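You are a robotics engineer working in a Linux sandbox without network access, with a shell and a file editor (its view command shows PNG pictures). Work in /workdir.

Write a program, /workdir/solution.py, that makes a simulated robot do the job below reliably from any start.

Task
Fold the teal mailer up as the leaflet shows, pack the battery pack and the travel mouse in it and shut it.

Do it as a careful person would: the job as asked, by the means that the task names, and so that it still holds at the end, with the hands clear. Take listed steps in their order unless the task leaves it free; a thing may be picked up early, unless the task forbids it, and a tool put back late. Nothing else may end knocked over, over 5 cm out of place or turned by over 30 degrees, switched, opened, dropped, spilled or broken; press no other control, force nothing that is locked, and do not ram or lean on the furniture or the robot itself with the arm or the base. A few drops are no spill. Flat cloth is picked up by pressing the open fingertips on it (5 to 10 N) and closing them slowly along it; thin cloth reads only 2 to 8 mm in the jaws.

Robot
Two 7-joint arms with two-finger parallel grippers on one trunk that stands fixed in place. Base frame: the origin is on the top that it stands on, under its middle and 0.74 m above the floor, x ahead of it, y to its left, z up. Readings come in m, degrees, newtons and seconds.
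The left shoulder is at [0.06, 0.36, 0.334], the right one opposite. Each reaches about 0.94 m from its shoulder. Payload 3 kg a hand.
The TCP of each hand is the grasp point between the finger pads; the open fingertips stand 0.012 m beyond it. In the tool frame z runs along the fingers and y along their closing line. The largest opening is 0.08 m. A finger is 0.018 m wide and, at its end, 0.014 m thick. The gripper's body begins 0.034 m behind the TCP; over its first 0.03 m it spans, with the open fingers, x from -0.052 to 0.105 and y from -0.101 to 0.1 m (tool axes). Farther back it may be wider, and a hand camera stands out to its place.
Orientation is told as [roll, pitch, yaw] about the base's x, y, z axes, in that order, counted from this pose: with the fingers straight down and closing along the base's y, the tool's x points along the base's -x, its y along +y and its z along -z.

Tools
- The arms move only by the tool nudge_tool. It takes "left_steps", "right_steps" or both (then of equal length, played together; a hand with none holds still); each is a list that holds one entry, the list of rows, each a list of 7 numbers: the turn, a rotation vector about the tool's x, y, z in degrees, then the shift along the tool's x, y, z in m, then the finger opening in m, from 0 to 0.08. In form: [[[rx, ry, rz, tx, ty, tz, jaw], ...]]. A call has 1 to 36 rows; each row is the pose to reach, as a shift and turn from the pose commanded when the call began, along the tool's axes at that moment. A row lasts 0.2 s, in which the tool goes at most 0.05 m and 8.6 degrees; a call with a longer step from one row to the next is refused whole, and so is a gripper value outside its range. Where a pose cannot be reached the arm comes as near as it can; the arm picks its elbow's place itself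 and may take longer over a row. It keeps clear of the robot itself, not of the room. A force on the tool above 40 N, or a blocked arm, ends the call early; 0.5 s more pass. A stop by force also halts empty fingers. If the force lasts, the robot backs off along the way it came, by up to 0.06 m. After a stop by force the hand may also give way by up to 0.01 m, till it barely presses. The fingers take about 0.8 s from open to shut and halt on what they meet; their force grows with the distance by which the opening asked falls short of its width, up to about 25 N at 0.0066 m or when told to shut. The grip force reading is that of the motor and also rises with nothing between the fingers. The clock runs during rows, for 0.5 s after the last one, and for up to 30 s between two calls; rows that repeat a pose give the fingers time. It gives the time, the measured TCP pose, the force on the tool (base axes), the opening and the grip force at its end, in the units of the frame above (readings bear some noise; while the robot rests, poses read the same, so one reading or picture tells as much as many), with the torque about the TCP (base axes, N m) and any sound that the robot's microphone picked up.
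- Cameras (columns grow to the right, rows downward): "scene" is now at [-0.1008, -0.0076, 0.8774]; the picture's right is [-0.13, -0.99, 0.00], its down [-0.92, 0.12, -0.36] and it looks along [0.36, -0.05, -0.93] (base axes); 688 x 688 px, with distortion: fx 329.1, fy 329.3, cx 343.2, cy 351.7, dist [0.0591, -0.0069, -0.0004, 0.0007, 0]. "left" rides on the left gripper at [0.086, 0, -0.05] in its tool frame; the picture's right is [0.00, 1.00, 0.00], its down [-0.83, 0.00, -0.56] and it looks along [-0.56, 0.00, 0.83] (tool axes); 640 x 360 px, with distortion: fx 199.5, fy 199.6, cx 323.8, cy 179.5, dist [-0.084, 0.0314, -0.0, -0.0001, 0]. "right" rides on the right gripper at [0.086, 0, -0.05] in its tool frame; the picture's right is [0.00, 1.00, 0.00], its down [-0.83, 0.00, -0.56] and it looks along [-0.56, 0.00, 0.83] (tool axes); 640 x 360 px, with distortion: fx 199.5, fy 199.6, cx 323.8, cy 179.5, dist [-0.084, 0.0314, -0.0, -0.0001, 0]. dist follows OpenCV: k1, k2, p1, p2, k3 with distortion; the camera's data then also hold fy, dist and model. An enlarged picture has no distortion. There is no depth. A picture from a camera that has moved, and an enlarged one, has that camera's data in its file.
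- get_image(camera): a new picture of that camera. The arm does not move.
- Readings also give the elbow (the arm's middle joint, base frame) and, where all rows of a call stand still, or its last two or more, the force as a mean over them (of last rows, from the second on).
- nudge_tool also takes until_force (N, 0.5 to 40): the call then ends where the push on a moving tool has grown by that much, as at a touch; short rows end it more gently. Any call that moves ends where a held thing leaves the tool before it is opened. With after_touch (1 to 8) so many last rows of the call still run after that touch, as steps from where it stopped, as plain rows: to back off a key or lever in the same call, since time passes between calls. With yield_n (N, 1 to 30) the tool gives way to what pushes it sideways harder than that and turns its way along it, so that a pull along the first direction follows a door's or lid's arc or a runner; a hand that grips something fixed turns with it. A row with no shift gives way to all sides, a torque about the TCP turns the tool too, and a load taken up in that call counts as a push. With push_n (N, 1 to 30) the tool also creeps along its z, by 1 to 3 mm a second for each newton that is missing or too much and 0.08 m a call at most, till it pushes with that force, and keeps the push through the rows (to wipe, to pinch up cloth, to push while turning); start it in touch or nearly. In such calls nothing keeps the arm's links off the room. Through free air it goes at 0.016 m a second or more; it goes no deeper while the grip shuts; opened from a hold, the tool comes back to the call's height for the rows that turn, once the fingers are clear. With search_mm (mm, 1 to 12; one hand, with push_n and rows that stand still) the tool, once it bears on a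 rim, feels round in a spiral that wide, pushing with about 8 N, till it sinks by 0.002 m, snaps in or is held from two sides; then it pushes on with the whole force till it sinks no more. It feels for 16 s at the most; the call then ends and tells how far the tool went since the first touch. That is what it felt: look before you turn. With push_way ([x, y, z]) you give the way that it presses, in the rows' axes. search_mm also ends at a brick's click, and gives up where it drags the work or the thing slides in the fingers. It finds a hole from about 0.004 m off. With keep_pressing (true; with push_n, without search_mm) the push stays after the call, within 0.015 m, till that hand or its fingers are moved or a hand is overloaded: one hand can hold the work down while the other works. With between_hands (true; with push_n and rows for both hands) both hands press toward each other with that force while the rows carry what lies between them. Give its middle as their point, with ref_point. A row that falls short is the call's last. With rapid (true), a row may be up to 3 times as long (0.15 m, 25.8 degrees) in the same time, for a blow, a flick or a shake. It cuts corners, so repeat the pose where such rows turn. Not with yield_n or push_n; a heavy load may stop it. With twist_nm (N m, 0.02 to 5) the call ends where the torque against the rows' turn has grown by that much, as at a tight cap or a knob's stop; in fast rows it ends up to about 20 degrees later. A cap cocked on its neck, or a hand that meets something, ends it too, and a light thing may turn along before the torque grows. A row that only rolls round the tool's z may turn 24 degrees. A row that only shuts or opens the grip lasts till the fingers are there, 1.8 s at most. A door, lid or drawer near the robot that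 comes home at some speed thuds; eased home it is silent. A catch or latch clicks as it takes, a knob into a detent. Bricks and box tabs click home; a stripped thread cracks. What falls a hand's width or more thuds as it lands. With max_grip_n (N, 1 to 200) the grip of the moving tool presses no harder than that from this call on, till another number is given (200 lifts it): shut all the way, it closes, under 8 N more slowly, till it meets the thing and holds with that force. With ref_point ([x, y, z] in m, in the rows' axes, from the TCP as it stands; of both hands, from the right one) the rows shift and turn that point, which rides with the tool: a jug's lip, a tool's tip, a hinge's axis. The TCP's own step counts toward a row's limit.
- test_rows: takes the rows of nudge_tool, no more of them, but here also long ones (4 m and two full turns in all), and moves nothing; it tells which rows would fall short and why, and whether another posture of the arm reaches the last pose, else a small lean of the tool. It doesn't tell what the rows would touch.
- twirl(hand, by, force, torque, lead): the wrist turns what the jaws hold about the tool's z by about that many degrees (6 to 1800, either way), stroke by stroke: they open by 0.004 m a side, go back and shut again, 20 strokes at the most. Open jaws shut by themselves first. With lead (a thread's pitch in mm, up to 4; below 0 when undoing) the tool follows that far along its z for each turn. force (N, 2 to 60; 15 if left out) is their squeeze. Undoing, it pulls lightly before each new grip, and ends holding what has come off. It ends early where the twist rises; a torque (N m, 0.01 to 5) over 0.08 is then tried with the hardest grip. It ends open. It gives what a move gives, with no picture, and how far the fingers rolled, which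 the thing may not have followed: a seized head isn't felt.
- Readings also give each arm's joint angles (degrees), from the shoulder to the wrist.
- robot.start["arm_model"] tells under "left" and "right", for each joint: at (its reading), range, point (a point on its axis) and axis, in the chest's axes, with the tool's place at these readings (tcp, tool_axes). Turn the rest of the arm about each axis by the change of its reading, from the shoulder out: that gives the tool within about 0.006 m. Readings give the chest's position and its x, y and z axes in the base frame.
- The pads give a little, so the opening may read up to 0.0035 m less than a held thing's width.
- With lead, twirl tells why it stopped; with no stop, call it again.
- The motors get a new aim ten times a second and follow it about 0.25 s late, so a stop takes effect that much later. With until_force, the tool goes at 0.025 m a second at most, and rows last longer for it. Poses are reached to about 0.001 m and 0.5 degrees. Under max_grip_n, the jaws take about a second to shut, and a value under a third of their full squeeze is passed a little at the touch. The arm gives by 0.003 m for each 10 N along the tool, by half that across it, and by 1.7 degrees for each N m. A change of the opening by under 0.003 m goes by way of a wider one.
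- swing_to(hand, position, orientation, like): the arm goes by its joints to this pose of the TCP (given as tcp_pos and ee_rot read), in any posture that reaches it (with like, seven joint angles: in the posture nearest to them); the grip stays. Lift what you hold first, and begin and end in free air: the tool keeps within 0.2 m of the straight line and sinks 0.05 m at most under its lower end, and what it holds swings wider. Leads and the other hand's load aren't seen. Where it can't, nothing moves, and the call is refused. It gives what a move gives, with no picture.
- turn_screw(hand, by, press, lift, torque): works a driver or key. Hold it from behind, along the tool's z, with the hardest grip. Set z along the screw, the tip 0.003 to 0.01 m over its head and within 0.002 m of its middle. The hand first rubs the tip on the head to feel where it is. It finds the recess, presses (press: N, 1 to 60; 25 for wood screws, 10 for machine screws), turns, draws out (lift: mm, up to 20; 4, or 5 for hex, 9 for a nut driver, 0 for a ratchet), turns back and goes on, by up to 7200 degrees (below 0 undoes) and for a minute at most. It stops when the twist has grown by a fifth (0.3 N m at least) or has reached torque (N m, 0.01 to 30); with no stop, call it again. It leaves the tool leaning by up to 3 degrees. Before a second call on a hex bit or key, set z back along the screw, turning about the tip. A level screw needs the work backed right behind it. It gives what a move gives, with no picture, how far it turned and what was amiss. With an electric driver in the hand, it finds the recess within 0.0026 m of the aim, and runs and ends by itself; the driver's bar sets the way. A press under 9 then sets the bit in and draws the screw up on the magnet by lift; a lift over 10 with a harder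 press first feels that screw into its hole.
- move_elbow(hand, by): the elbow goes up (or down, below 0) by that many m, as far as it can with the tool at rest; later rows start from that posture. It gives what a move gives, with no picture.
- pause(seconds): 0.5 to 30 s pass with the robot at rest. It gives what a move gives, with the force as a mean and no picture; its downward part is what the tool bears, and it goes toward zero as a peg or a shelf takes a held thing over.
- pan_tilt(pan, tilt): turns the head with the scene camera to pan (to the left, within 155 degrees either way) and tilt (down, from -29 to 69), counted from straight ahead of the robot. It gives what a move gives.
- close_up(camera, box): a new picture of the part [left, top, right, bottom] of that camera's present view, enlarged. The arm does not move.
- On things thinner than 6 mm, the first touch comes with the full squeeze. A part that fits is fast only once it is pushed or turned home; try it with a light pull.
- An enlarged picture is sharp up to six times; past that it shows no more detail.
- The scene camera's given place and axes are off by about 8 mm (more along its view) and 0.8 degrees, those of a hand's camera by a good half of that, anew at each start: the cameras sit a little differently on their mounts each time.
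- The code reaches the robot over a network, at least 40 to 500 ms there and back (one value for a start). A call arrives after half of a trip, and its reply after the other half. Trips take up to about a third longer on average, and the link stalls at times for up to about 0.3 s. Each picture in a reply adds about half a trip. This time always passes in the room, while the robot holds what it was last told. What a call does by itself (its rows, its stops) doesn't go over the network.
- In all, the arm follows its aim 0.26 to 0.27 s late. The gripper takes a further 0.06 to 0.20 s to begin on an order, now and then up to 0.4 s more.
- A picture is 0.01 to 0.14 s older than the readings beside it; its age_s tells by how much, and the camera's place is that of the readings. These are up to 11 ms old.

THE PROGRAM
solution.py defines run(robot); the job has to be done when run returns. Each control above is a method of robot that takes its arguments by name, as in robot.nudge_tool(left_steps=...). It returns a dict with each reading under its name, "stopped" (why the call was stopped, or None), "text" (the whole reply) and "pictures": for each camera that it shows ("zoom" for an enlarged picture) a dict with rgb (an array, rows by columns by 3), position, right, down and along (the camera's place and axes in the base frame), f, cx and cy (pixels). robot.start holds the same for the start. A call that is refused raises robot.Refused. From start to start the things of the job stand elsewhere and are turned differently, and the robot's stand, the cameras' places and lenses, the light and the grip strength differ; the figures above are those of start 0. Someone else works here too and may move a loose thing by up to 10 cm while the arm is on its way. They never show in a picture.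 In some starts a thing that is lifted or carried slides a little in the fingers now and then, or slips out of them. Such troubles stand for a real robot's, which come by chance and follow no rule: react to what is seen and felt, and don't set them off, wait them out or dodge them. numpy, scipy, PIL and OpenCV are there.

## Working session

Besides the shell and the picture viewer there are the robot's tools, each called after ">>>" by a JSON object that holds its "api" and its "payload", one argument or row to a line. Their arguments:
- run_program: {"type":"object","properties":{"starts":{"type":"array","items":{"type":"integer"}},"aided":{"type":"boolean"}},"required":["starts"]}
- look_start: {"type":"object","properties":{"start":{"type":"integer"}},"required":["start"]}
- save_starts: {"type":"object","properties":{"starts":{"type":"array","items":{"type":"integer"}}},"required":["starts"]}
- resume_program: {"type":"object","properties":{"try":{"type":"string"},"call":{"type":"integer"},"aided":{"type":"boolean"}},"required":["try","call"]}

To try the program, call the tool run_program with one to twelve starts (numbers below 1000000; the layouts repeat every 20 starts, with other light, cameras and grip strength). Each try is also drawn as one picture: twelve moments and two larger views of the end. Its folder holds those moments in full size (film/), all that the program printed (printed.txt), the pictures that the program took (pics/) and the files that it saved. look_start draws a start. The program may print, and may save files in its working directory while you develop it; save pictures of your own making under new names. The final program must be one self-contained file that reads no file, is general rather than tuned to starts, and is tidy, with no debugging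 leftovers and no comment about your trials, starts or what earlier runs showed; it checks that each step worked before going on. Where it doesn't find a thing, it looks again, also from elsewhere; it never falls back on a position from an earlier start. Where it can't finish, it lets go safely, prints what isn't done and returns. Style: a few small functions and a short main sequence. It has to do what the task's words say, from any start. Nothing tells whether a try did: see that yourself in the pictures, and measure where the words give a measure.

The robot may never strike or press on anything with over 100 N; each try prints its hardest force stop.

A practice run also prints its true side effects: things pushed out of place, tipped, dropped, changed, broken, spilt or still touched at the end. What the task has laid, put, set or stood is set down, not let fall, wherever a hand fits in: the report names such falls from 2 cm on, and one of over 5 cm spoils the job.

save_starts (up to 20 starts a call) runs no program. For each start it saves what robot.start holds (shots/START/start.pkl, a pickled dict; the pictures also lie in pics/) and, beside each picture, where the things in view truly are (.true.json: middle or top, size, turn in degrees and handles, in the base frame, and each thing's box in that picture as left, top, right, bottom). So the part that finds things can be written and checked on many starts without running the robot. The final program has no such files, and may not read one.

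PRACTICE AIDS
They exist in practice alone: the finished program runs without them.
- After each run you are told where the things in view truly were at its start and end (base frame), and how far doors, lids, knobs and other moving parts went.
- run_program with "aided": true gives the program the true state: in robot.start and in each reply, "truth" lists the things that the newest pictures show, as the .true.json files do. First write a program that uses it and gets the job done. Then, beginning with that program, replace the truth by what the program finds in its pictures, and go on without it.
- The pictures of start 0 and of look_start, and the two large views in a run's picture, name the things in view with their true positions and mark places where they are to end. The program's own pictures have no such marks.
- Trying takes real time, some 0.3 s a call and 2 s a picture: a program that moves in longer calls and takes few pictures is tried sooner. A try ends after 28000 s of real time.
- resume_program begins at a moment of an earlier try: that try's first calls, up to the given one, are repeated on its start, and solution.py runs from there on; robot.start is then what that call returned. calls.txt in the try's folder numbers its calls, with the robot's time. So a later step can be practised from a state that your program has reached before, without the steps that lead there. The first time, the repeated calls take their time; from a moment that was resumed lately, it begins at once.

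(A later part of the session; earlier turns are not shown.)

```bash
cd /workdir && cat dev/steps.py
```

```text
def work_place(table, hand=None):
    """Where the mailer is worked on: the end for that hand turned forward, the flat lid over the edge or short of it."""
    side = side_of(hand) if hand else 0
    if hand and not table.free_edge:
        return Frame((table.edge - 0.28, -0.02 * side), -90 - 35 * side)
    return Frame((min(table.edge - 0.072, 0.38 if hand else 0.40), 0.065 * side), -90 - 35 * side)


def landing(pose):
    """The way straight down to just above a pose, slowing as it gets near."""
    return [shifted(pose, Z * height * MM) for height in (70, 48, 33, 23, 16, 11, 7, 4)]


def raised(hand, pose, by):
    """A pose higher up, moved away from the arm's base as far as the elbow needs it."""
    away = (pose[0] - pose[1][:, 2] * 0.21 - SHOULDER[hand]) * (1, 1, 0)
    return shifted(pose, Z * by + unit(away) * max(0.0, NEAREST + 0.015 - np.linalg.norm(away)))


def bring(rig, hand, pose, start=np.zeros(3)):
    """Take a hand from wherever it is to just above a pose, coming in from the side if asked."""
    rig.swing(hand, raised(hand, shifted(pose, start), HOVER))
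    rig.go(hand, *landing(pose))


def withdraw(rig, *hands, height=0.16):
    rig.move({h: [shifted(rig.pose(h), Z * 0.02), raised(h, rig.pose(h), max(0.02, height - rig.pose(h)[0][2]))]
              for h in hands})


def hold_down(rig, hand, newtons=25, draw=np.zeros(3)):
    """Bear down on what is just below, draw it aside if asked, and stay pressing."""
    rig.push(hand, -Z, 8, 1.2)
    rig.go(hand, *[shifted(rig.aim(hand), draw * min(1, row / 4)) for row in range(7)],
           push_way=-Z, push_n=newtons, keep_pressing=True)


def on_flap(crease, out, angle, reach):
    """The point of a flap's outer face that far from its crease, with the flap raised by that angle."""
    along, outward = out * cos(angle) + Z * sin(angle), out * sin(angle) - Z * cos(angle)
    return crease + (Z * CARD / 2 + along * reach + outward * CARD / 2) * MM


class Flap:
    """A short flap that lies flat, and where the shut fingertips go, by its angle, to fold it."""

    def __init__(self, crease, out, length, aside, camera=1, lean=12):
        self.crease, self.out, self.length, self.aside, self.lean = crease, out, length, aside, lean
        self.upright, self.toe = axes(Z, camera * out), (-camera * HALF_WIDE, 0, TIP)

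    def at_edge(self, at, gap=0.0):
        R = leaning(self.upright, (self.aside, np.interp(at, [4, 9], [0, 16])), (self.out, np.interp(at, [8, 20], [0, self.lean])))
        return (*placed(on_flap(self.crease, self.out, at, self.length + gap), R, self.toe), 0.0)

    def under(self, at, lowest=4.6, aside=8, lean=None):
        lean = self.lean if lean is None else lean
        R = leaning(self.upright, (self.aside, np.interp(at, [20, 50], [0, aside])), (self.out, lean))
        edge = on_flap(self.crease, self.out, at, self.length)
        overlap = min(np.interp(at, [25, 50], [7, 11]), edge[2] / MM - lowest) * MM
        toe = edge - (Z * cos(lean) + self.out * sin(lean)) * overlap
        if at >= 90 - lean:
            toe = on_flap(self.crease, self.out, at, self.length - 11)
        return (*placed(toe, R, self.toe), 0.0)


def lever_up(rig, hand, flap, first, last, lowest):
    """Feel for a flap's edge with the side of the fingers, and raise it from one angle to another."""
    start = flap.under(first, lowest, aside=0)
    rig.go(hand, shifted(start, flap.out * 0.008), shifted(start, flap.out * 0.003), step=0.003)
    rig.push(hand, -flap.out, 5, 1.6)
    trace('push', rig, hand)
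    slip = rig.aim(hand)[0] - start[0]
    way = [shifted(flap.under(at, lowest, aside=0), slip) for at in range(first + 2, last + 2, 2)]
    rig.go(hand, *way, push_way=-flap.out, push_n=5)
    trace('levered', rig, hand); peek(rig, hand)
    return slip


def lift_overhang(rig, hand, flap):
    """Raise a flap whose edge sticks out beyond the table."""
    rig.go(hand, *landing(shifted(flap.under(0), flap.out * 0.008)))
    lever_up(rig, hand, flap, 0, 20, -7)


def lift_from_table(rig, hand, flap, newtons):
    """Raise a flap's edge by friction till its crease takes a set, then get the fingertips under it."""
    height = 1.6 * MM
    rig.go(hand, *landing(flap.at_edge(0, 12)))
    rig.go(hand, shifted(flap.at_edge(0, 12), Z * height), shifted(flap.at_edge(0, 8), Z * height), step=0.0015)
    height += 1.1 * MM + TIP - rig.pose(hand)[0][2]
    trace('near', rig, hand)
    rig.go(hand, shifted(flap.at_edge(0, 3), Z * height), step=0.001)
    rig.push(hand, -flap.out, newtons)
    trace('push', rig, hand)
    slip = rig.aim(hand)[0] - flap.at_edge(0)[0]
    angles = (0, 1, 2, 3, *np.arange(4, 9.5, 0.5), 10.5, 12, 14, 16, 18, *range(20, 45, 3))
    rig.go(hand, *[shifted(flap.at_edge(at, -min(at / 15, 0.6)), slip) for at in angles], push_way=-flap.out, push_n=newtons)
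    trace('lifted', rig, hand); peek(rig, hand)
    rig.go(hand, shifted(rig.pose(hand), flap.out * 0.022), shifted(flap.under(16), (flap.out + Z) * 0.008), step=0.008)
    flap.crease = flap.crease + flap.out * (lever_up(rig, hand, flap, 16, 32, 4.6) @ flap.out)


def drag(rig, box, by):
    """Slide the flat blank along by pressing trailing fingers on it; it follows most of the way."""
    spot = max((box.at(0, y, CARD) for y in (45, 165)), key=lambda point: min(point[0], 0.16))
    hand = other(nearer_hand(spot))
    bring(rig, hand, (*standing(spot, leaning(axes(Z, -X), (X, 30))), WIDE_OPEN))
    rig.push(hand, -Z, 6, 1.2)
    rig.go(hand, shifted(rig.aim(hand), by), step=0.003, push_way=-Z, push_n=10)
    trace('dragged', rig, hand)
    withdraw(rig, hand)
    rig.stand_by(hand)


def raise_front_wall(rig, box, hand):
    """Grip the front wall where it sticks out beyond the table and bend it up; tells whether it is held."""
    def grasp(at):
        return by_front_wall(box.side(hand), at)(box)

    below = (*shifted(grasp(37), -Z * 0.021), 0.036)
    rig.swing(hand, shifted(below, Z * HOVER - box.y * 0.02))
    rig.go(hand, shifted(below, Z * 0.04 - box.y * 0.036), shifted(below, -box.y * 0.036), step=0.016)
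    rig.go(hand, below, grasp(37), step=0.008)
    rig.grip(hand, 0.0)
    trace('grip', rig, hand); peek(rig, hand)
    if rig.gap(hand) > 0.0045:     # weak jaws can only shut once the crease has been worked to and fro
        rig.go(hand, *[grasp(at) for at in (*range(41, 78, 4), *range(73, 36, -4))])
        trace('worked', rig, hand); peek(rig, hand)
    if rig.holds(hand, CARD):
        rig.go(hand, *[grasp(at) for at in (*np.linspace(41, 118, 18), *np.linspace(112, 90, 5))])
    trace('upright', rig, hand); peek(rig, hand)
    return rig.holds(hand, CARD)


def lift_front_wall(rig, box, hand):
    """Bend the front wall up on the table, far enough to be gripped, while the other hand holds the floor down."""
    holder, s = other(hand), box.side(hand)
    flap = Flap(box.at(-32 * s, -HALF_DEEP), -box.y, WALL, -s * box.x, camera=-1, lean=3)
    press_floor(rig, box, holder, 78, 28, WIDE_OPEN, lean=24)
    rig.swing(hand, shifted(flap.at_edge(0, 12), Z * HOVER))
    lift_from_table(rig, hand, flap, 12)
    way = [flap.under(at, aside=0, lean=np.interp(at, [55, 105], [3, 18])) for at in np.linspace(38, 112, 14)]
    rig.go(hand, *way)
    trace('folded', rig, hand); peek(rig, holder)
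    rig.go(hand, *way[-3:0:-2])
    withdraw(rig, holder, hand)
    rig.stand_by(holder, hand)


def crease_front_wall(rig, box, hand):
    """Fold the front wall far over and keep it there, so that it springs back to upright."""
    flap = Flap(box.at(32 * box.side(hand), -HALF_DEEP), -box.y, WALL, box.x)
    way = [flap.under(at, aside=0, lean=np.interp(at, [60, 140], [-12, 14])) for at in np.linspace(45, 151, 19)]
    before = shifted(way[0], flap.out * 0.012)
    rig.swing(hand, raised(hand, before, HOVER))
    rig.go(hand, *landing(before)[:4], before, *way)
    trace('folded', rig, hand); peek(rig, hand)
    rig.wait(25)
    rig.go(hand, *way[-3:2:-2], raised(hand, way[4], 0.07))


def take(rig, hand, pose, outside=np.zeros(3)):
    """Grip a wall from above, coming down that far to the side to which it leans; tells whether it is held."""
    above = shifted(pose, outside)
    rig.swing(hand, raised(hand, above, HOVER))
    if rig.go(hand, (*shifted(above, Z * 0.05), 0.075), above, (*pose, 0.06), step=0.016):
        rig.grip(hand, 0.0)
    trace('grip', rig, hand)
    return rig.holds(hand, CARD)


def carry(rig, hand, grasp, box, goal, lift=0.012):
    """Take the mailer, gripped by a wall, to a goal; far round it goes clockwise, clear of the robot's mast."""
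    spin = (box.yaw - goal.yaw) % 360
    if 80 < spin < 280:
        stops = [Frame(PIVOT, box.yaw - a) for a in np.linspace(0, spin, 30)]
    else:
        stops = [Frame(box.origin + (goal.origin - box.origin) * part, box.yaw - wrap(spin) * part) for part in (0.25, 0.5, 0.75)]
    lift += np.clip(rig.pose(hand)[0][2] - grasp(box)[0][2], 0, 0.02)
    rig.go(hand, *[shifted(grasp(place), Z * lift) for place in (box, *stops, goal)], step=0.015, carrying=True)
    p, R = rig.aim(hand)
    rig.go(hand, (np.r_[p[:2], grasp(goal)[0][2]], R), step=0.003, until_force=12)
    trace('down', rig, hand)


def by_front_wall(camera, at=90, aside=25, reach=40.5):
    """A grip on the front wall, raised by that angle, with the camera towards that end."""
    def grasp(box):
        along = Z * sin(at) - box.y * cos(at)
        return box.at(aside * camera, -HALF_DEEP - 2 * sin(at), CARD / 2) + along * reach * MM, axes(along, camera * box.x)
    return grasp


def let_go(rig, hand):
    rig.grip(hand, 0.07)
    withdraw(rig, hand)


def fold_front_ear(rig, box, hand):
    """Sweep the standing ear round with the fingertips low down, so that the wall doesn't tip."""
    s = box.side(hand)

    def toe(at, z=16):
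        along, outward = s * box.x * cos(at) + box.y * sin(at), s * box.x * sin(at) - box.y * cos(at)
        R = leaning(axes(Z, outward), (outward, np.interp(at, [20, 100], [-3, 12])))
        point = box.at(s * EAR_CREASE, -HALF_DEEP - 1.5, z + 2) + (along * 34 + outward * CARD / 2) * MM
        return (*placed(point, R, TOE), 0.0)

    before = -box.y * 0.028
    rig.swing(hand, shifted(toe(0, 120), before))
    rig.go(hand, shifted(toe(0, 40), before), step=0.016)
    rig.go(hand, shifted(toe(0), before), *[toe(at) for at in np.linspace(0, 165, 29)], step=0.008)
    trace('peg', rig, hand)
    peek(rig, hand)
    rig.go(hand, *[toe(at) for at in np.linspace(155, 75, 11)], toe(75, 90))


def fold_back_ear(rig, box, hand, overhanging):
    s = box.side(hand)
    flap = Flap(box.at(EAR_CREASE * s, 76), s * box.x, EAR, box.y)
    above = shifted(flap.under(0), flap.out * 0.008 + Z * 0.09)
    if distance(rig.pose(hand)[0], above[0]) > 0.2:
        rig.swing(hand, above)
    rig.go(hand, above)
    if overhanging:
        lift_overhang(rig, hand, flap)
    else:
        lift_from_table(rig, hand, flap, 8)
    way = [flap.under(at) for at in np.linspace(32, 162, 20)]
    rig.go(hand, *way)
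    peek(rig, hand)
    rig.go(hand, *way[-3:6:-2])


def crease_back_wall(rig, box, hand):
    """Turn the back wall up once by its folded ear, so that the lid stays clear of the table."""
    def grasp(at):
        point = box.at(EAR_CREASE * box.side(hand), HALF_DEEP, CARD / 2) + turn(box.x, at) @ (box.y * 40 + Z * 43) * MM
        return point, leaning(axes(Z, -box.y), (box.y, 40 - 0.68 * at))

    if take(rig, hand, grasp(0)):
        rig.go(hand, *[grasp(at) for at in np.linspace(4, 70, 17)])
        trace('back', rig, hand); peek(rig, other(hand))
        rig.go(hand, *[grasp(at) for at in np.linspace(64, 34, 7)])
    let_go(rig, hand)


def scoop_path(box, hand):
    """Where the open hand goes, by the angle of the back wall, with the tuck's edge on its farther pad."""
    s = box.side(hand)
    upright = axes(Z, s * box.x)
    far = np.sign(upright[:, 1] @ box.y)

    def pose(at, jaw=0.07, aside=0.0):
        R = leaning(upright, (s * box.x, aside), (box.y, np.interp(at, [0, 2.1, 7.4, 51.6, 90], [20, 24, 30, 30, 0])))
        depth = np.interp(at, [7.5, 10, 20, 60, 90], [7, 8, 9, 12, 24])
        point = on_flap(box.at(-15 * s, HALF_DEEP), box.y, at, LID_END) + Z * 1.2 * MM
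        return (*placed(point, R, (0, far * jaw / 2, TIP - depth * MM)), jaw)
    return pose


def crease_side_flap(rig, box, hand):
    """While the other hand holds the mailer by a wall, get under the long side flap and bend it up once."""
    holder, s = other(hand), box.side(hand)
    out, length = s * box.x, OUTER + WALL_TOP + INNER

    def toe(at):
        R = leaning(axes(Z, -out), (out, np.interp(at, [50, 95], [45, 35])))
        return (*placed(on_flap(box.at(s * SIDE_CREASE, -6), out, at, length - 12), R, (HALF_WIDE, 0, TIP)), 0.0)

    held, before = rig.aim(holder), shifted(toe(8), out * 0.035)
    rig.swing(hand, shifted(before, Z * HOVER))
    rig.go(hand, *landing(before)[:5], before)
    rig.go(holder, shifted(held, Z * 0.04), step=0.012)
    rig.go(hand, toe(8), step=0.01)
    peek(rig, hand)
    if not rig.go(holder, shifted(held, Z * 0.004), held, step=0.006, until_force=20):
        rig.grip(holder, 0.03)     # the wall has slid down in the jaws, which take it afresh
        rig.go(holder, held, step=0.006)
        rig.grip(holder, 0.0)
    rig.push(holder, -Z, 10, keep_pressing=True)
    peek(rig, hand)
    rig.go(hand, *[toe(at) for at in np.linspace(10, 91, 21)])
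    trace('up', rig, hand); peek(rig, hand)
    rig.go(hand, *[toe(at) for at in np.linspace(85, 35, 7)], shifted(toe(35), out * 0.03), shifted(toe(35), out * 0.03 + Z * 0.09))
    peek(rig, hand)


def press_floor(rig, box, hand, x, y, jaw, lean=0):
    """Hold the blank down with open fingers, the hand leaning towards the lid if asked."""
    bring(rig, hand, (*standing(box.at(x * box.side(hand), y, CARD), leaning(axes(Z, box.y), (box.y, lean))), jaw))
    hold_down(rig, hand)


def on_top(box, hand, x, y, z, camera, forward, outward):
    """The pose that stands one finger on an upright edge, the rest of the hand well out of the way."""
    s = box.side(hand)
    R = leaning(axes(Z, camera * box.y), (-box.y, forward), (s * box.x, outward))
    inner = -np.sign(R[:, 1] @ box.x * s)
    return (*placed(box.at(s * x, y, z), R, (-camera * HALF_WIDE, inner * (WIDE_OPEN + FINGER) / 2, TIP)), WIDE_OPEN)


def raise_lid(rig, box, hand, lying):
    """Scoop the lid up by its far edge, from the angle at which it lies, and grip it; tells whether it is held."""
    path, start = scoop_path(box, hand), 0 if lying < 8 else lying - 5
    bring(rig, hand, shifted(path(start), box.y * 0.008))
    rig.go(hand, shifted(path(start), box.y * 0.008), step=0.003)
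    if start == 0:
        rig.push(hand, -box.y, 5, 2.4)
        slip = rig.aim(hand)[0] - path(0)[0]
        rig.go(hand, *[shifted(path(at), slip) for at in np.linspace(0.5, 7.4, 12)], push_way=-box.y, push_n=5)
        trace('lifted', rig, hand)
    rig.go(hand, *[path(at) for at in np.linspace(max(start, 10.4), 95, 28)])
    rig.go(hand, *[path(95, 0.07 - 0.062 * part, 35 * part) for part in np.linspace(0.1, 1, 10)])
< truncated lines 317-408 >
...(hand, (p, R, 0.013), (p, R), (p - Z * 0.004, R), step=0.002)
    for slack in (0.0075, 0.0085, 0.0075, 0.009):
        rig.push(hand, -Z, 3, 2.4)
        rig.grip(hand, 0.0)
        trace('palm', rig, hand); peek(rig, hand)
        for jaw in (slack, 0.0125):
            rig.go(hand, *[(*rig.aim(hand), jaw)] * 12, push_way=-Z, push_n=25)
            trace('seat', rig, hand); peek(rig, hand)
        if rig.pose(hand)[0][2] < 0.0287:
            return
        if holder and rig.bears_down(holder):
            rig.push(hand, -Z, 2, 1.0)
            ease_back_wall(rig, box, holder, 2)
    raise Trouble("the tabs of an inner wall did not go into their slots")


def hold_wall_top(rig, box, hand):
    """Go from gripping the finished wall to bearing down on it with one finger."""
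    rest = on_top(box, hand, EAR_CREASE, -15, OUTER + CARD, -1, 3, 6)
    rig.go(hand, (*rig.pose(hand), 0.03), (*shifted(rig.pose(hand), Z * 0.055), 0.05), step=0.012)
    rig.go(hand, shifted(rest, Z * 0.02), shifted(rest, Z * 0.01), shifted(rest, Z * 0.005), step=0.012)
    hold_down(rig, hand, 16)
    trace('top', rig, hand); peek(rig, hand)


def rise(rig, hand, aside):
    """Lift a hand off the mailer, set it upright and take it above the lid without hooking a wing."""
    p, R = rig.pose(hand)
    upright = axes(Z, R[:, 0])
    rig.go(hand, (p + Z * 0.018, R), (p + Z * 0.05 + aside, R), (p + Z * 0.11 + aside, upright),
           (p * (1, 1, 0) + Z * 0.26 + aside, upright), step=0.02)


def leave_back_ear(rig, box, hand):
    rise(rig, hand, box.side(hand) * box.x * 0.025 - box.y * 0.02)
    rig.stand_by(hand)


def refold_back_ear(rig, box, hand):
    """Push the raised back wall's ear in again with one finger; where it sticks out, it jams the side flap."""
    way = [on_top(box, hand, *point, -1, 10, 16) for point in ((130, 14, 130), (130, 14, 44), (95, 14, 44), (66, 20, 44))]
    rig.swing(hand, way[0])
    rig.go(hand, *way, step=0.007)
    trace('refolded', rig, hand); peek(rig, hand); peek(rig)
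    rig.wait(6)
    rig.go(hand, *way[-2::-1], step=0.012)
    peek(rig)


def hand_room(pose, post):
    """How near the corners of a hand's body and its camera come to an upright axis."""
    corners = pose[0] + np.array([[0, 0.1, -0.07], [0, -0.1, -0.07], [0.1, 0, -0.06]]) @ pose[1].T
    return min(distance(corner, post) for corner in corners)


def least_lean(hand, item, kind, camera):
    """The most upright grasp pose with the camera on that side for which the robot leaves room, and its lean."""
    mast_room = MAST_ROOM[hand != nearer_hand(item.origin)]
    for lean in (0, *range(16, 42, 4)):
        pose = placed(item.at(0, 0, kind.low + 3 * sin(lean)), leaning(axes(Z, camera), (-camera, lean)))
        wrist = item.origin - camera * 0.21 * sin(lean)
        if (distance(wrist, SHOULDER[hand]) > NEAREST - 0.03 * (lean > 0) and past_mast(SHOULDER[hand], wrist) > mast_room
                and hand_room(pose, SHOULDER[other(hand)]) > BASE_ROOM):
            return pose, lean
    return None, None


def item_grasps(item, kind):
    """The grasps on an item, handiest first; close to a base or to the mast an arm has to lean the hand."""
    found = []
    for hand in HANDS:
        for quarter in range(0, 4, 2 if kind.length > 70 else 1):
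            camera = turn(Z, 90 * quarter) @ item.x
            (pose, lean), roll = least_lean(hand, item, kind, camera), wrist_roll(hand, item.origin, camera)
            if pose and -170 < roll < 100 and distance(item.origin, SHOULDER[hand]) < 0.64:
                crowding = max(0.0, 0.15 - hand_room(pose, np.zeros(3)))
                cost = lean + abs(roll) / 6 + 5 * (quarter % 2) + 600 * crowding + 60 * (hand != nearer_hand(item.origin))
                found.append((cost, Grasp(hand, pose, kind.length if quarter % 2 else kind.width, lean)))
    return [grasp for _, grasp in sorted(found, key=lambda entry: entry[0])]


def leave_item(rig, hand):
    """Open up and go; the swing keeps the elbow in, which a long straight rise near the base would not."""
    rig.grip(hand, WIDE_OPEN)
    rig.go(hand, shifted(rig.aim(hand), -rig.aim(hand)[1][:, 2] * 0.045))
    rig.stand_by(hand)


def way_round(hand, start, goal):
    """An item's way round that arm's base: the places that it passes, and how it is turned at each."""
    base = SHOULDER[hand] * (1, 1, 0)
    further = unit(start - base) * distance(goal, base) - (start - base)
    for part in np.linspace(0, 1, 9):
        R = turn(Z, part * wrap(heading(goal - base) - heading(start - base)))
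        yield base + R @ (start - base + further * part ** 0.7), R


def free_spot(hand, kind, table, start, near, keep_off, neighbours, radii=(NEAREST + 0.008,)):
    """A place round that arm's base for an item: near a point, at given distances from others, not past its neighbours."""
    base = SHOULDER[hand] * (1, 1, 0)

    def merit(spot):
        way = list(way_round(hand, start, spot))[3:]
        on_table = 3 * (table.margin(spot) - kind.length * MM / 2 - 0.008)
        room = min(0.012, on_table, *(distance(spot, p) - gap for p, gap in keep_off),
                   *(distance(place, p) - 0.1 for place, _ in way for p in neighbours))
        return room - 0.02 * distance(spot, near) + 0.2 * distance(spot, base)

    return max((base + turn(Z, side_of(hand) * bearing) @ X * radius
                for bearing in range(-40, 3 if hand == "left" else 27, 2) for radius in radii), key=merit)


def set_down(rig, grasp):
    """Lower the hand to the height at which it took an item, and leave that there."""
    p, R = rig.aim(grasp.hand)
    if rig.holds(grasp.hand, grasp.width):
        rig.go(grasp.hand, (np.r_[p[:2], grasp.pose[0][2] + 0.5 * MM], R), step=0.004, until_force=12)
    trace('shifted', rig, grasp.hand)
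    leave_item(rig, grasp.hand)


def shift_item(rig, item, grasp, goal):
    """Move an item low over the table, round the arm's base, to a handier place."""
    held_at = grasp.pose[0] - item.origin + Z * 0.014
    way = [(place + R @ held_at, R @ grasp.pose[1]) for place, R in way_round(grasp.hand, item.origin, goal)]
    rig.go(grasp.hand, *way, step=0.02, carrying=True)
    set_down(rig, grasp)


def lay_in(rig, box, grasp, kind):
    """Set the item that is held by its long sides down in the mailer; if it doesn't go in, on the table again."""
    hand, out = grasp.hand, box.side(grasp.hand) * box.x
    inside = placed(box.at(kind.place, 2, CARD + 9 + kind.low), axes(Z, -box.y))
    beside = placed(box.at(0, -20, 34 + kind.low) + out * 0.215, inside[1])
    over = shifted(inside, Z * 0.06)
    way = [shifted(grasp.pose, Z * 0.034), beside, shifted(beside, Z * 0.038), shifted(over, -box.y * 0.02), over]
    rig.go(hand, *way, step=0.02, carrying=True)
    if not rig.holds(hand, kind.width):
        return leave_item(rig, hand)
    peek(rig, hand)
    rig.go(hand, shifted(inside, Z * 0.01), inside, step=0.008, until_force=10)
    trace('in', rig, hand)
    if rig.pose(hand)[0][2] > inside[0][2] + (45 - kind.height) * MM and rig.holds(hand, kind.width):
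        rig.go(hand, *way[::-1], step=0.02)
        return set_down(rig, grasp)
    rig.grip(hand, kind.width * MM + 0.005)
    rig.go(hand, shifted(inside, Z * 0.07), shifted(inside, Z * 0.08 - box.y * 0.03),
           shifted(inside, Z * 0.08 + out * 0.17 - box.y * 0.02), step=0.016)
    rig.stand_by(hand)


def out_from_under_lid(box, hand):
    """The way from a grip on the finished front wall to where the hand is clear of the lid."""
    p, R = by_front_wall(box.side(hand), aside=42, reach=47)(box)
    back = leaning(R, (-box.y, 15))
    return [(p, R, WIDE_OPEN)] + [(p + (Z * up - box.y * away) * MM, back, WIDE_OPEN) for away, up in ((22, 4), (30, 45), (35, 110))]


def crease_tuck(rig, box, hand, lid, tuck):
    """Grip the tuck's corner from the side, at the angles at which it stands, and twist it forward about its crease."""
    s = box.side(hand)
    hinge = box.at(48 * s, HALF_DEEP + 5, HINGE)

    def holding(lid, tuck, jaw=0.0, away=0.0):
        up = turn(box.x, lid + tuck) @ Z
        wrist = s * box.x * sin(50) + up * cos(50)
        point = hinge + (turn(box.x, lid) @ Z * LID + up * 24 + wrist * away) * MM
        return (*placed(point, axes(wrist, up)), jaw)

    rig.swing(hand, holding(lid, tuck, away=110))
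    rig.go(hand, *[holding(lid, tuck, WIDE_OPEN, away) for away in (100, 50, 0)], step=0.014)
    rig.grip(hand, 0.0)
    trace('tuck', rig, hand); peek(rig, hand)
    # The lid is leant back meanwhile, so that the tuck passes behind the other hand.
    way = [holding(np.interp(at, [20, 75], [-8, -22]), at) for at in np.linspace(tuck, 104, 22)]
    rig.go(hand, *way, step=0.012)
    trace('twisted', rig, hand); peek(rig, hand)
    rig.go(hand, *way[-2:-11:-2], holding(-7, 57), step=0.008)
    rig.grip(hand, 0.03)
    rig.go(hand, holding(-7, 57, 0.03, 40), shifted(holding(-7, 57, 0.03, 50), (s * box.x + Z) * 0.04), step=0.016)
    peek(rig, hand)


def fold_wing(rig, box, hand):
    """Push the wing round with one finger, then pinch it against the lid with the other behind."""
    s = box.side(hand)
    out = s * box.x
    R = axes(out * sin(62) + Z * cos(62), Z)
    front = -np.sign(R[:, 1] @ box.y)

    def pushing(at):
        reach, flex = np.interp(at, [0, 70, 100, 170], [34, 42, 34, 27]), np.interp(at, [0, 30, 60, 100], [0, 7, 7, 0])
        x = WING_CREASE + reach * cos(at) + CARD / 2 * sin(at)
        y = HALF_DEEP - reach * sin(at) + CARD / 2 * cos(at) - flex
        pad = y + np.interp(at, [80, 100], [FINGER / MM, 0])
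        jaw = max(0.0, np.interp(at, [100, 135], [62, HALF_DEEP + CARD / 2]) - pad) * MM
        return (*placed(box.at(s * x, pad, 128), R, (HALF_WIDE, front * jaw / 2, TIP)), jaw)

    start = shifted(pushing(0), box.y * 0.028)
    rig.swing(hand, shifted(start, out * 0.09 + Z * 0.03))
    rig.go(hand, (*shifted(start, out * 0.07 + Z * 0.02), 0.0), start, step=0.016)
    rig.go(hand, *[pushing(at) for at in np.linspace(0, 90, 16)], step=0.01)
    trace('wing90', rig, hand); peek(rig, hand)
    if not rig.go(hand, *[pushing(at) for at in np.linspace(94, 165, 19)], *[pushing(165)] * 3):
        rig.go(hand, *[pushing(165)] * 4)
    trace('wing170', rig, hand); peek(rig, hand)
    rig.wait(6)
    rig.go(hand, *[pushing(at) for at in np.linspace(156, 98, 7)], shifted(pushing(98), out * 0.1), step=0.016)
    peek(rig, hand)


class Lid:
    """Where an open hand goes to work the lid, by the lid's angle from upright and the tuck's from the lid."""

    def __init__(self, box, hand):
        self.box, self.hinge = box, box.at(-15 * box.side(hand), HALF_DEEP + 1, HINGE)
        self.upright = axes(Z, box.side(hand) * box.x)

    def on_card(self, start, angle, reach):
        return start + turn(self.box.x, angle) @ (Z * reach + self.box.y * CARD / 2) * MM

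    def touching(self, point, rearward, lean, jaw):
        R = leaning(self.upright, (-self.box.y, lean))
        return (*placed(point, R, (0, np.sign(R[:, 1] @ self.box.y) * rearward, TIP)), jaw)

    def tipping(self, lid):
        return self.touching(self.on_card(self.hinge, lid, 92), WIDE_OPEN / 2, -18, WIDE_OPEN)

    def straddling(self, lid, tuck, reach=35):
        on_tuck = self.on_card(self.hinge + turn(self.box.x, lid) @ Z * LID * MM, lid + tuck, reach)
        span = self.on_card(self.hinge, lid, 57) - on_tuck
        jaw = np.linalg.norm(span)
        return self.touching(on_tuck, -jaw / 2, np.degrees(np.arcsin(span[2] / jaw)), jaw)

    def pressing(self, lid):
        return self.touching(self.on_card(self.hinge, lid, 57), 0.036, np.interp(lid, [66, 90], [14, -6]), 0.072)

    def lifting(self, at):
        return self.touching(self.on_card(self.hinge, at, 126), FINGER, 22, 0.0)


def hold_from_side(rig, box, hand):
    """Bear down on a side wall with the hand nearly level, clear of the lid."""
    out = box.side(hand) * box.x
    rest = (*placed(box.at(0, -12, RIM) + out * 88.5 * MM, axes(out * sin(75) + Z * cos(75), Z), TOE), 0.0)
    rig.swing(hand, shifted(rest, out * 0.08 + Z * 0.04))
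    rig.go(hand, shifted(rest, out * 0.04 + Z * 0.015), shifted(rest, Z * 0.01), shifted(rest, Z * 0.004), step=0.01)
    hold_down(rig, hand, 18)
    trace('hold', rig, hand)


def tuck_in(rig, lid, hand, standing):
    """Tip the lid forward with one finger, fold the tuck with the other; tells whether it went behind the front wall."""
    holder = other(hand)
    tipping = [lid.tipping(at) for at in np.linspace(standing - 13, 48, 18)]
    folding = [lid.straddling(48 + (tuck - 58) / 17, tuck) for tuck in np.linspace(58, 109, 18)]
    rig.swing(hand, shifted(tipping[0], Z * HOVER))
    rig.go(hand, tipping[0], step=0.012)
    peek(rig, holder)
    for way in (tipping, folding):
        if not rig.go(hand, *way, step=0.007):
            hold_down(rig, holder, 18)
            rig.go(hand, *way[9:], step=0.007)
        trace('48' if way is tipping else '113', rig, hand); peek(rig, holder)
    for fold in (109, 116, 123):
        if not rig.bears_down(holder):
            hold_down(rig, holder, 18)
        if fold > 109:
            rig.go(hand, lid.straddling(51, fold - 7)[:2], *[lid.straddling(51, fold)] * 3, step=0.004)
            trace('113', rig, hand); peek(rig, holder)
        way = [lid.straddling(at, np.interp(at, [67, 76], [fold, 100]), np.interp(at, [52, 67, 76], [35, 31, 22]))[:2]
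               for at in np.linspace(52, 76, 16)]
        if rig.go(hand, *way, until_force=11):
            trace('76', rig, hand); peek(rig, holder)
            return rig.go(hand, *[lid.pressing(at) for at in (76, 76, 76, 78, 80)], step=0.004)
    return False


def shut_lid(rig, box, hand, standing):
    """Bring the lid down from the angle at which it stands, and keep it pressed till its creases have set."""
    lid, holder = Lid(box, hand), other(hand)
    inside = tuck_in(rig, lid, hand, standing)
    trace('80', rig, hand); peek(rig, holder)
    rig.go(holder, *[shifted(rig.pose(holder), by) for by in (Z * 0.006, Z * 0.02 + box.side(holder) * box.x * 0.07)], step=0.01)
    if inside:
        rig.go(hand, *[lid.pressing(at) for at in np.linspace(82, 88, 4)])
        hold_down(rig, hand, 14, -box.y * 0.004)
        trace('90', rig, hand); peek(rig, holder)
        rig.wait(20)
    rig.go(hand, (*shifted(rig.pose(hand), Z * 0.03), 0.072), step=0.004)
    peek(rig, holder)
    withdraw(rig, hand, height=0.2)


def reopen_lid(rig, box, hand):
    """Get the fingertips under a tuck that has stayed outside, and push the lid back till it stays upright."""
    way = [Lid(box, hand).lifting(at) for at in np.linspace(80, 0, 21)]
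    before, after = shifted(way[0], -box.y * 0.035), shifted(way[-1], -box.y * 0.1)
    rig.swing(hand, shifted(before, Z * HOVER))
    rig.go(hand, before, *way, step=0.012)
    trace('reopened', rig, hand); peek(rig, other(hand))
    rig.go(hand, after, shifted(after, Z * 0.06), step=0.016)
    rig.stand_by(hand)
```

```bash
cd /workdir && cat dev/job.py
```

```text
def pick(rig, eyes, kind, choose):
    """Take an item, looking at it again from close by; gives its place and the grasp."""
    item, missed = eyes.find(kind), 0
    for _ in tries(f"the {kind.name} could not be taken", 7):
        grasps = choose(item)
        if not grasps:
            raise Trouble(f"the {kind.name} lies out of reach")
        grasp = grasps[missed // 2 % len(grasps)]
        hand, back = grasp.hand, -grasp.pose[1][:, 2]
        rig.swing(hand, shifted(grasp.pose, back * HOVER))
        rig.go(hand, (*shifted(grasp.pose, back * 0.06), WIDE_OPEN), *[shifted(grasp.pose, back * 0.036)] * 3)
        match, close = spot_item(eyes.view(hand), kind, eyes.table, kind is BATTERY)
        twist = wrap(2 * (close.yaw - item.yaw)) / 2
        note('close', kind, match, close)
        below = match > 0.5 and distance(close.origin, item.origin) < 0.018 and abs(twist) < 15
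        if below:
            pose = close.origin + turn(Z, twist) @ (grasp.pose[0] - item.origin), turn(Z, twist) @ grasp.pose[1]
            if rig.go(hand, *[shifted(pose, back * height * MM) for height in (34, 22, 13, 6, 0)]):
                rig.grip(hand, 0.0)
                trace('item', rig, hand)
                if rig.holds(hand, grasp.width):
                    return close, grasp._replace(pose=pose)
            missed += 1
        leave_item(rig, hand)
        item = close if match > 0.7 and not below else eyes.find(kind)


def clear_work_area(rig, eyes):
    """Move aside each item that the blank would sweep as it is turned, or that lies between the arms."""
    box, middles = eyes.mailer.frame(), (PIVOT, X * (eyes.table.edge - 0.26))
    for kind, second in ((BATTERY, MOUSE), (MOUSE, BATTERY)):
        reach = SWEEP + kind.length * MM / 2
        keep_off = [*((middle, reach) for middle in middles), (box.at(-180, 0), 0.1), (box.at(180, 0), 0.1)]
        for attempt in tries(f"the {kind.name} could not be moved aside", 4):
            place = eyes.find(kind).origin
            if min(distance(place, middle) for middle in middles) > reach - 0.02 * (attempt > 0):
                break
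            neighbours = [eyes.find(second).origin]
            item, grasp = pick(rig, eyes, kind, lambda item: item_grasps(item, kind))
            radii = NEAREST + 0.008, np.clip(distance(item.origin, SHOULDER[grasp.hand]), 0.25, 0.315)
            goal = free_spot(grasp.hand, kind, eyes.table, item.origin, item.origin, keep_off, neighbours, radii)
            shift_item(rig, item, grasp, goal)


def slide_blank(rig, eyes):
    """Slide the blank till its front wall sticks out beyond the table or, without such an edge, is clear of the robot."""
    for _ in tries("the blank could not be slid into place", 8):
        box = eyes.look("front wall")
        x, y, _ = box.at(0, -HALF_DEEP)
        if eyes.table.free_edge:
            by, slack, gain = np.array([eyes.table.edge + 0.011 - x, np.clip(y, -0.07, 0.07) - y, 0]), 0.06, 1.3
        else:
            by, slack, gain = np.array([eyes.table.edge - 0.345 - x, -0.02 - y, 0]), 0.028, 1.15
        if -0.03 < by[0] < 0.012 and abs(by[1]) < slack:
            return box
        drag(rig, box, by * min(gain, 0.14 / np.linalg.norm(by)))


def bend_over_edge(rig, eyes):
    """Bend the front wall up at the table's edge; gives the hand that then holds it."""
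    for _ in tries("the front wall could not be gripped"):
        box = slide_blank(rig, eyes)
        hand = nearer_hand(box.at(0, -350))
        if raise_front_wall(rig, box, hand):
            eyes.mailer["front wall"] = 60
            return hand
        let_go(rig, hand)
        rig.stand_by(hand)


def bend_on_table(rig, eyes):
    """Bend the front wall up on the table; gives the hand that is to take it."""
    for _ in tries("the front wall could not be lifted", 5):
        lift_front_wall(rig, slide_blank(rig, eyes), "right")
        eyes.mailer["front wall"] = 60
        eyes.look("front wall")
        if eyes.mailer["front wall"] > 47:
            return "right"


def arrived(box, goal, attempt):
    """Whether the mailer is near enough to a goal; later attempts get more slack."""
    slack = max(1, 0.65 * attempt)
    return distance(box.origin, goal.origin) < 0.014 * slack and abs(wrap(box.yaw - goal.yaw)) < 6 * slack


def move_mailer(rig, eyes, hand, camera, goal):
    """Carry the mailer by its front wall, which that hand may be holding already, till it is seen at a goal."""
    grasp = by_front_wall(camera)
    for attempt in tries("the mailer could not be carried to its place", 4):
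        box, wall = eyes.mailer.frame(), eyes.mailer["front wall"]
        if rig.holds(hand, CARD) or take(rig, hand, grasp(box), -box.y * 0.028 * cos(wall)):
            # Under a creased wall the blank stays level, and is lifted clear of the table's edge; else it trails.
            carry(rig, hand, grasp, box, goal, 0.022 + 0.007 * attempt if wall > 75 else 0.012 - 0.003 * attempt)
            eyes.mailer.put(goal)
        let_go(rig, hand)
        rig.stand_by(hand)
        if arrived(eyes.look("front wall"), goal, attempt):
            return


def hold_blank(rig, eyes, hand):
    """Hold the blank down by a side flap or, where that lies too near the arm's base, by the lid."""
    press_floor(rig, eyes.mailer.frame(), hand, *((146, 34) if eyes.table.free_edge else (70, 172)), WIDE_OPEN)


def fold_front_wall(rig, eyes):
    """Bend the front wall up, bring the blank to the work place by it, and crease it to stand upright."""
    hand = bend_over_edge(rig, eyes) if eyes.table.free_edge else bend_on_table(rig, eyes)
    move_mailer(rig, eyes, hand, eyes.mailer.frame().side(hand), work_place(eyes.table, "right"))
    hold_blank(rig, eyes, "left")
    for attempt in tries("the front wall did not stay up"):
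        crease_front_wall(rig, eyes.mailer.frame(), "right")
        eyes.look("front wall")
        if eyes.mailer["front wall"] > 80 - 2 * attempt:
            return
        hold_down(rig, "left")


def fold_ears(rig, eyes, hand):
    """Fold in the two ears at that hand's end, while the other hand holds the blank down."""
    mailer, front, back = eyes.mailer, f"{hand} front ear", f"{hand} back ear"
    for _ in tries(f"the {hand} ears did not stay folded", 5):
        if mailer[front] < 76:
            fold_front_ear(rig, mailer.frame(), hand)
            mailer[front] = 86
        if mailer[back] < 76:
            fold_back_ear(rig, mailer.frame(), hand, eyes.table.free_edge)
            mailer[back] = 86
        withdraw(rig, hand)
        rig.stand_by(hand)
        eyes.look(front, back)
        if min(mailer[front], mailer[back]) >= 76:
            return withdraw(rig, other(hand))
        hold_down(rig, other(hand))


def fold_all_ears(rig, eyes):
    fold_ears(rig, eyes, "right")
    rig.stand_by("left")
    eyes.look()
    move_mailer(rig, eyes, "right", 1, work_place(eyes.table, "left"))
    hold_blank(rig, eyes, "right")
    fold_ears(rig, eyes, "left")


def bend_side_flap(rig, eyes, hand):
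    """Bend a side flap up far enough to get a finger under it, while the other hand holds the mailer by a wall."""
    name = f"{hand} outer wall"
    for attempt in tries(f"the {hand} side flap did not stay raised", 4):
        if attempt and eyes.mailer["back wall"] > 70:
            refold_back_ear(rig, eyes.mailer.frame(), hand)
        crease_side_flap(rig, eyes.mailer.frame(), hand)
        eyes.mailer[name] = 41
        eyes.look(name)
        if eyes.mailer[name] > 27:
            return


def raise_back_wall(rig, eyes):
    """Raise the back wall with the left hand; the right one ends up keeping it there."""
    for _ in tries("the back wall could not be raised", 4):
        box = eyes.mailer.frame()
        press_floor(rig, box, "right", 187, -8, 0.036)
        if not eyes.table.free_edge and eyes.mailer["back wall"] < 12:
            crease_back_wall(rig, box, "left")
            eyes.mailer["back wall"] = 20
            box = eyes.look("back wall")
        clear = eyes.table.free_edge or eyes.mailer["back wall"] >= 12
        if clear and raise_lid(rig, box, "left", eyes.mailer["back wall"]):
            rig.push("left", -Z, 7, keep_pressing=True)
            rig.go("right", *[shifted(rig.pose("right"), Z * height) for height in (0.01, 0.07)], step=0.016)
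            eyes.mailer.expect({"back wall": 92, "lid": 7, "tuck": -8})
            pin_back_wall(rig, eyes.look(), "left")
            eyes.mailer.expect({"back wall": 84, "lid": -5, "tuck": 0, "right back ear": 100})
            eyes.look("back wall")
            if 76 < eyes.mailer["back wall"] < 96:
                return
        let_go(rig, "left")
        leave_back_ear(rig, box, "right")
        rig.stand_by("left")
        eyes.look("back wall", "lid")


def close_side(rig, eyes, hand, holder=None):
    """Raise a side's outer wall, roll its inner wall over the ears and press the tabs home."""
    roll_side_wall(rig, eyes.mailer.frame(), hand)
    eyes.mailer.expect({f"{hand} outer wall": 90, f"{hand} wall top": 87, f"{hand} inner wall": 58})
    pinch_side_wall(rig, eyes.look(), hand, holder)
    eyes.mailer.expect({f"{hand} wall top": 71, f"{hand} inner wall": 109})
    seat_tabs(rig, eyes.look(), hand, holder)
    eyes.mailer.lock({f"{hand} {panel}": 90 for panel in ("front ear", "back ear", "outer wall", "wall top", "inner wall")})


def build_left_side(rig, eyes):
    for _ in tries("the front wall could not be gripped"):
        if take(rig, "right", by_front_wall(1)(eyes.look())):
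            break
        let_go(rig, "right")
    eyes.mailer["front wall"] = 88
    bend_side_flap(rig, eyes, "left")
    if eyes.table.free_edge:
        let_go(rig, "right")
        eyes.look()
    else:
        place = work_place(eyes.table, "left")
        move_mailer(rig, eyes, "right", 1, Frame(place.origin + Y * 0.11, place.yaw))
    raise_back_wall(rig, eyes)
    close_side(rig, eyes, "left", "right")
    leave_back_ear(rig, eyes.mailer.frame(), "right")


def build_right_side(rig, eyes):
    """The left hand, still at its finished wall, turns the mailer by it and then holds it down."""
    grasp, goal = by_side_wall("left"), work_place(eyes.table)
    eyes.mailer["right back ear"] = 86
    for attempt in tries("the mailer could not be carried to its place", 4):
        rig.go("left", (*shifted(rig.pose("left"), Z * 0.008), 0.04))
        box = eyes.look()
        rig.go("left", grasp(box), step=0.012)
        rig.grip("left", 0.0)
        carry(rig, "left", grasp, box, goal)
        eyes.mailer.put(goal)
        if arrived(eyes.look(), goal, attempt) and rig.holds("left", 9.3):
            break
    bend_side_flap(rig, eyes, "right")
    hold_wall_top(rig, eyes.mailer.frame(), "left")
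    box = eyes.look()
    close_side(rig, eyes, "right")
    eyes.mailer.lock({"front wall": 88, "back wall": 87})
    rise(rig, "left", Y * 0.025)
    rig.stand_by("left")
    rig.go("right", (*shifted(rig.pose("right"), Z * 0.008), 0.03), step=0.012)
    rise(rig, "right", -box.y * 0.005)
    rig.stand_by("right")


def pack(rig, eyes, kind, neighbours):
    """Put an item in or, if it can't be taken upright by its long sides, shift it beside the mailer."""
    def choose(item):
        grasps = [grasp for grasp in item_grasps(item, kind) if grasp.hand == nearer_hand(item.origin)]
        return [grasp for grasp in grasps if not grasp.lean and grasp.width == kind.width] or grasps

    item, grasp = pick(rig, eyes, kind, choose)
    if grasp.lean or grasp.width != kind.width:
        middle = eyes.mailer.frame().origin
        shift_item(rig, item, grasp, free_spot(grasp.hand, kind, eyes.table, item.origin, middle, [(middle, 0.21)], neighbours))
    else:
        lay_in(rig, eyes.look(), grasp, kind)


def pack_both(rig, eyes):
    """The battery pack goes in first, unless it lies against the mouse or would have to be carried over it."""
    waiting = BATTERY, MOUSE
    for _ in tries("the items could not be packed", 12):
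        eyes.look()
        waiting = [kind for kind in waiting if not eyes.is_packed(kind)]
        if not waiting:
            return
        places = [eyes.find(kind).origin for kind in waiting]
        if 0 < places[0][1] * places[-1][1] < places[0][1] ** 2 or distance(places[0], places[-1]) < 0.08:
            pack(rig, eyes, waiting[-1], places[:-1])
        else:
            pack(rig, eyes, waiting[0], places[1:])


def fold_lid_flaps(rig, eyes, hand, with_tuck):
    """Fold the wing at that hand's end, after the tuck if asked, while the other hand holds the front wall."""
    holder, wing, mailer = other(hand), f"{hand} wing", eyes.mailer
    for attempt in tries(f"the lid's {hand} flaps did not stay folded", 5):
        box = eyes.look("lid", wing, "tuck")
        tuck_due, wing_due = with_tuck and mailer["tuck"] < 30, mailer[wing] < min(87, 93 - 3 * attempt)
        if not tuck_due and not wing_due:
            return
        way = out_from_under_lid(box, holder)
        rig.swing(holder, way[-1])
        rig.go(holder, *way[::-1], step=0.012)
        rig.grip(holder, 0.0)
        trace('grip', rig, holder)
        if rig.holds(holder, CARD):
            rig.push(holder, -Z, 12, keep_pressing=True)
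            if tuck_due:
                crease_tuck(rig, box, hand, mailer["lid"], mailer["tuck"])
                mailer["tuck"] = 52
            if wing_due:
                fold_wing(rig, box, hand)
                mailer[wing] = 94
            rig.stand_by(hand)
        rig.grip(holder, WIDE_OPEN)
        rig.go(holder, *way, step=0.012)
        rig.stand_by(holder)


def shut(rig, eyes):
    mailer = eyes.mailer
    for attempt in tries("the lid did not stay shut"):
        hold_from_side(rig, mailer.frame(), "left")
        if attempt:
            reopen_lid(rig, mailer.frame(), "right")
            mailer.expect({"lid": 10, "tuck": 45})
            eyes.look("lid", "tuck")
        shut_lid(rig, mailer.frame(), "right", mailer["lid"])
        rig.stand_by(*HANDS)
        mailer.expect({"lid": 90, "tuck": 88})
        eyes.look("lid")
        if 84 < mailer["lid"] < 106:
            return


def give_up(rig):
    """Set down what is held, open both hands and take them away."""
    for hand in HANDS:
        if rig.jaw[hand] == 0 and rig.gap(hand) > 0.02:
            p, R = rig.pose(hand)
            rig.go(hand, (np.r_[p[:2], 0.018], R), step=0.005, until_force=5)
        slack = 0.065 if 0.001 < rig.gap(hand) < 0.007 else 0.012     # a single wall needs room to spring back
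        rig.grip(hand, min(rig.gap(hand) + slack, WIDE_OPEN))
        rise(rig, hand, np.zeros(3))


STAGES = (("finding the mailer", lambda rig, eyes: eyes.survey()),
          ("clearing the work area", clear_work_area),
          ("the front wall", fold_front_wall),
          ("the ears", fold_all_ears),
          ("the back wall and the left side", build_left_side),
          ("the right side", build_right_side),
          ("packing the battery pack and the travel mouse", pack_both),
          ("the left wing", lambda rig, eyes: fold_lid_flaps(rig, eyes, "left", False)),
          ("the tuck and the right wing", lambda rig, eyes: fold_lid_flaps(rig, eyes, "right", True)),
          ("shutting the lid", shut))


def run(robot):
    rig = Rig(robot)
    eyes = Eyes(rig)
    for index, (_, stage) in enumerate(STAGES):
        try:
            stage(rig, eyes)
        except (Trouble, robot.Refused) as trouble:
            give_up(rig)
            print(f"Stopped: {trouble}. Not done: {', '.join(name for name, _ in STAGES[index:])}.")
            return
    print("The mailer is folded, packed and shut.")
```

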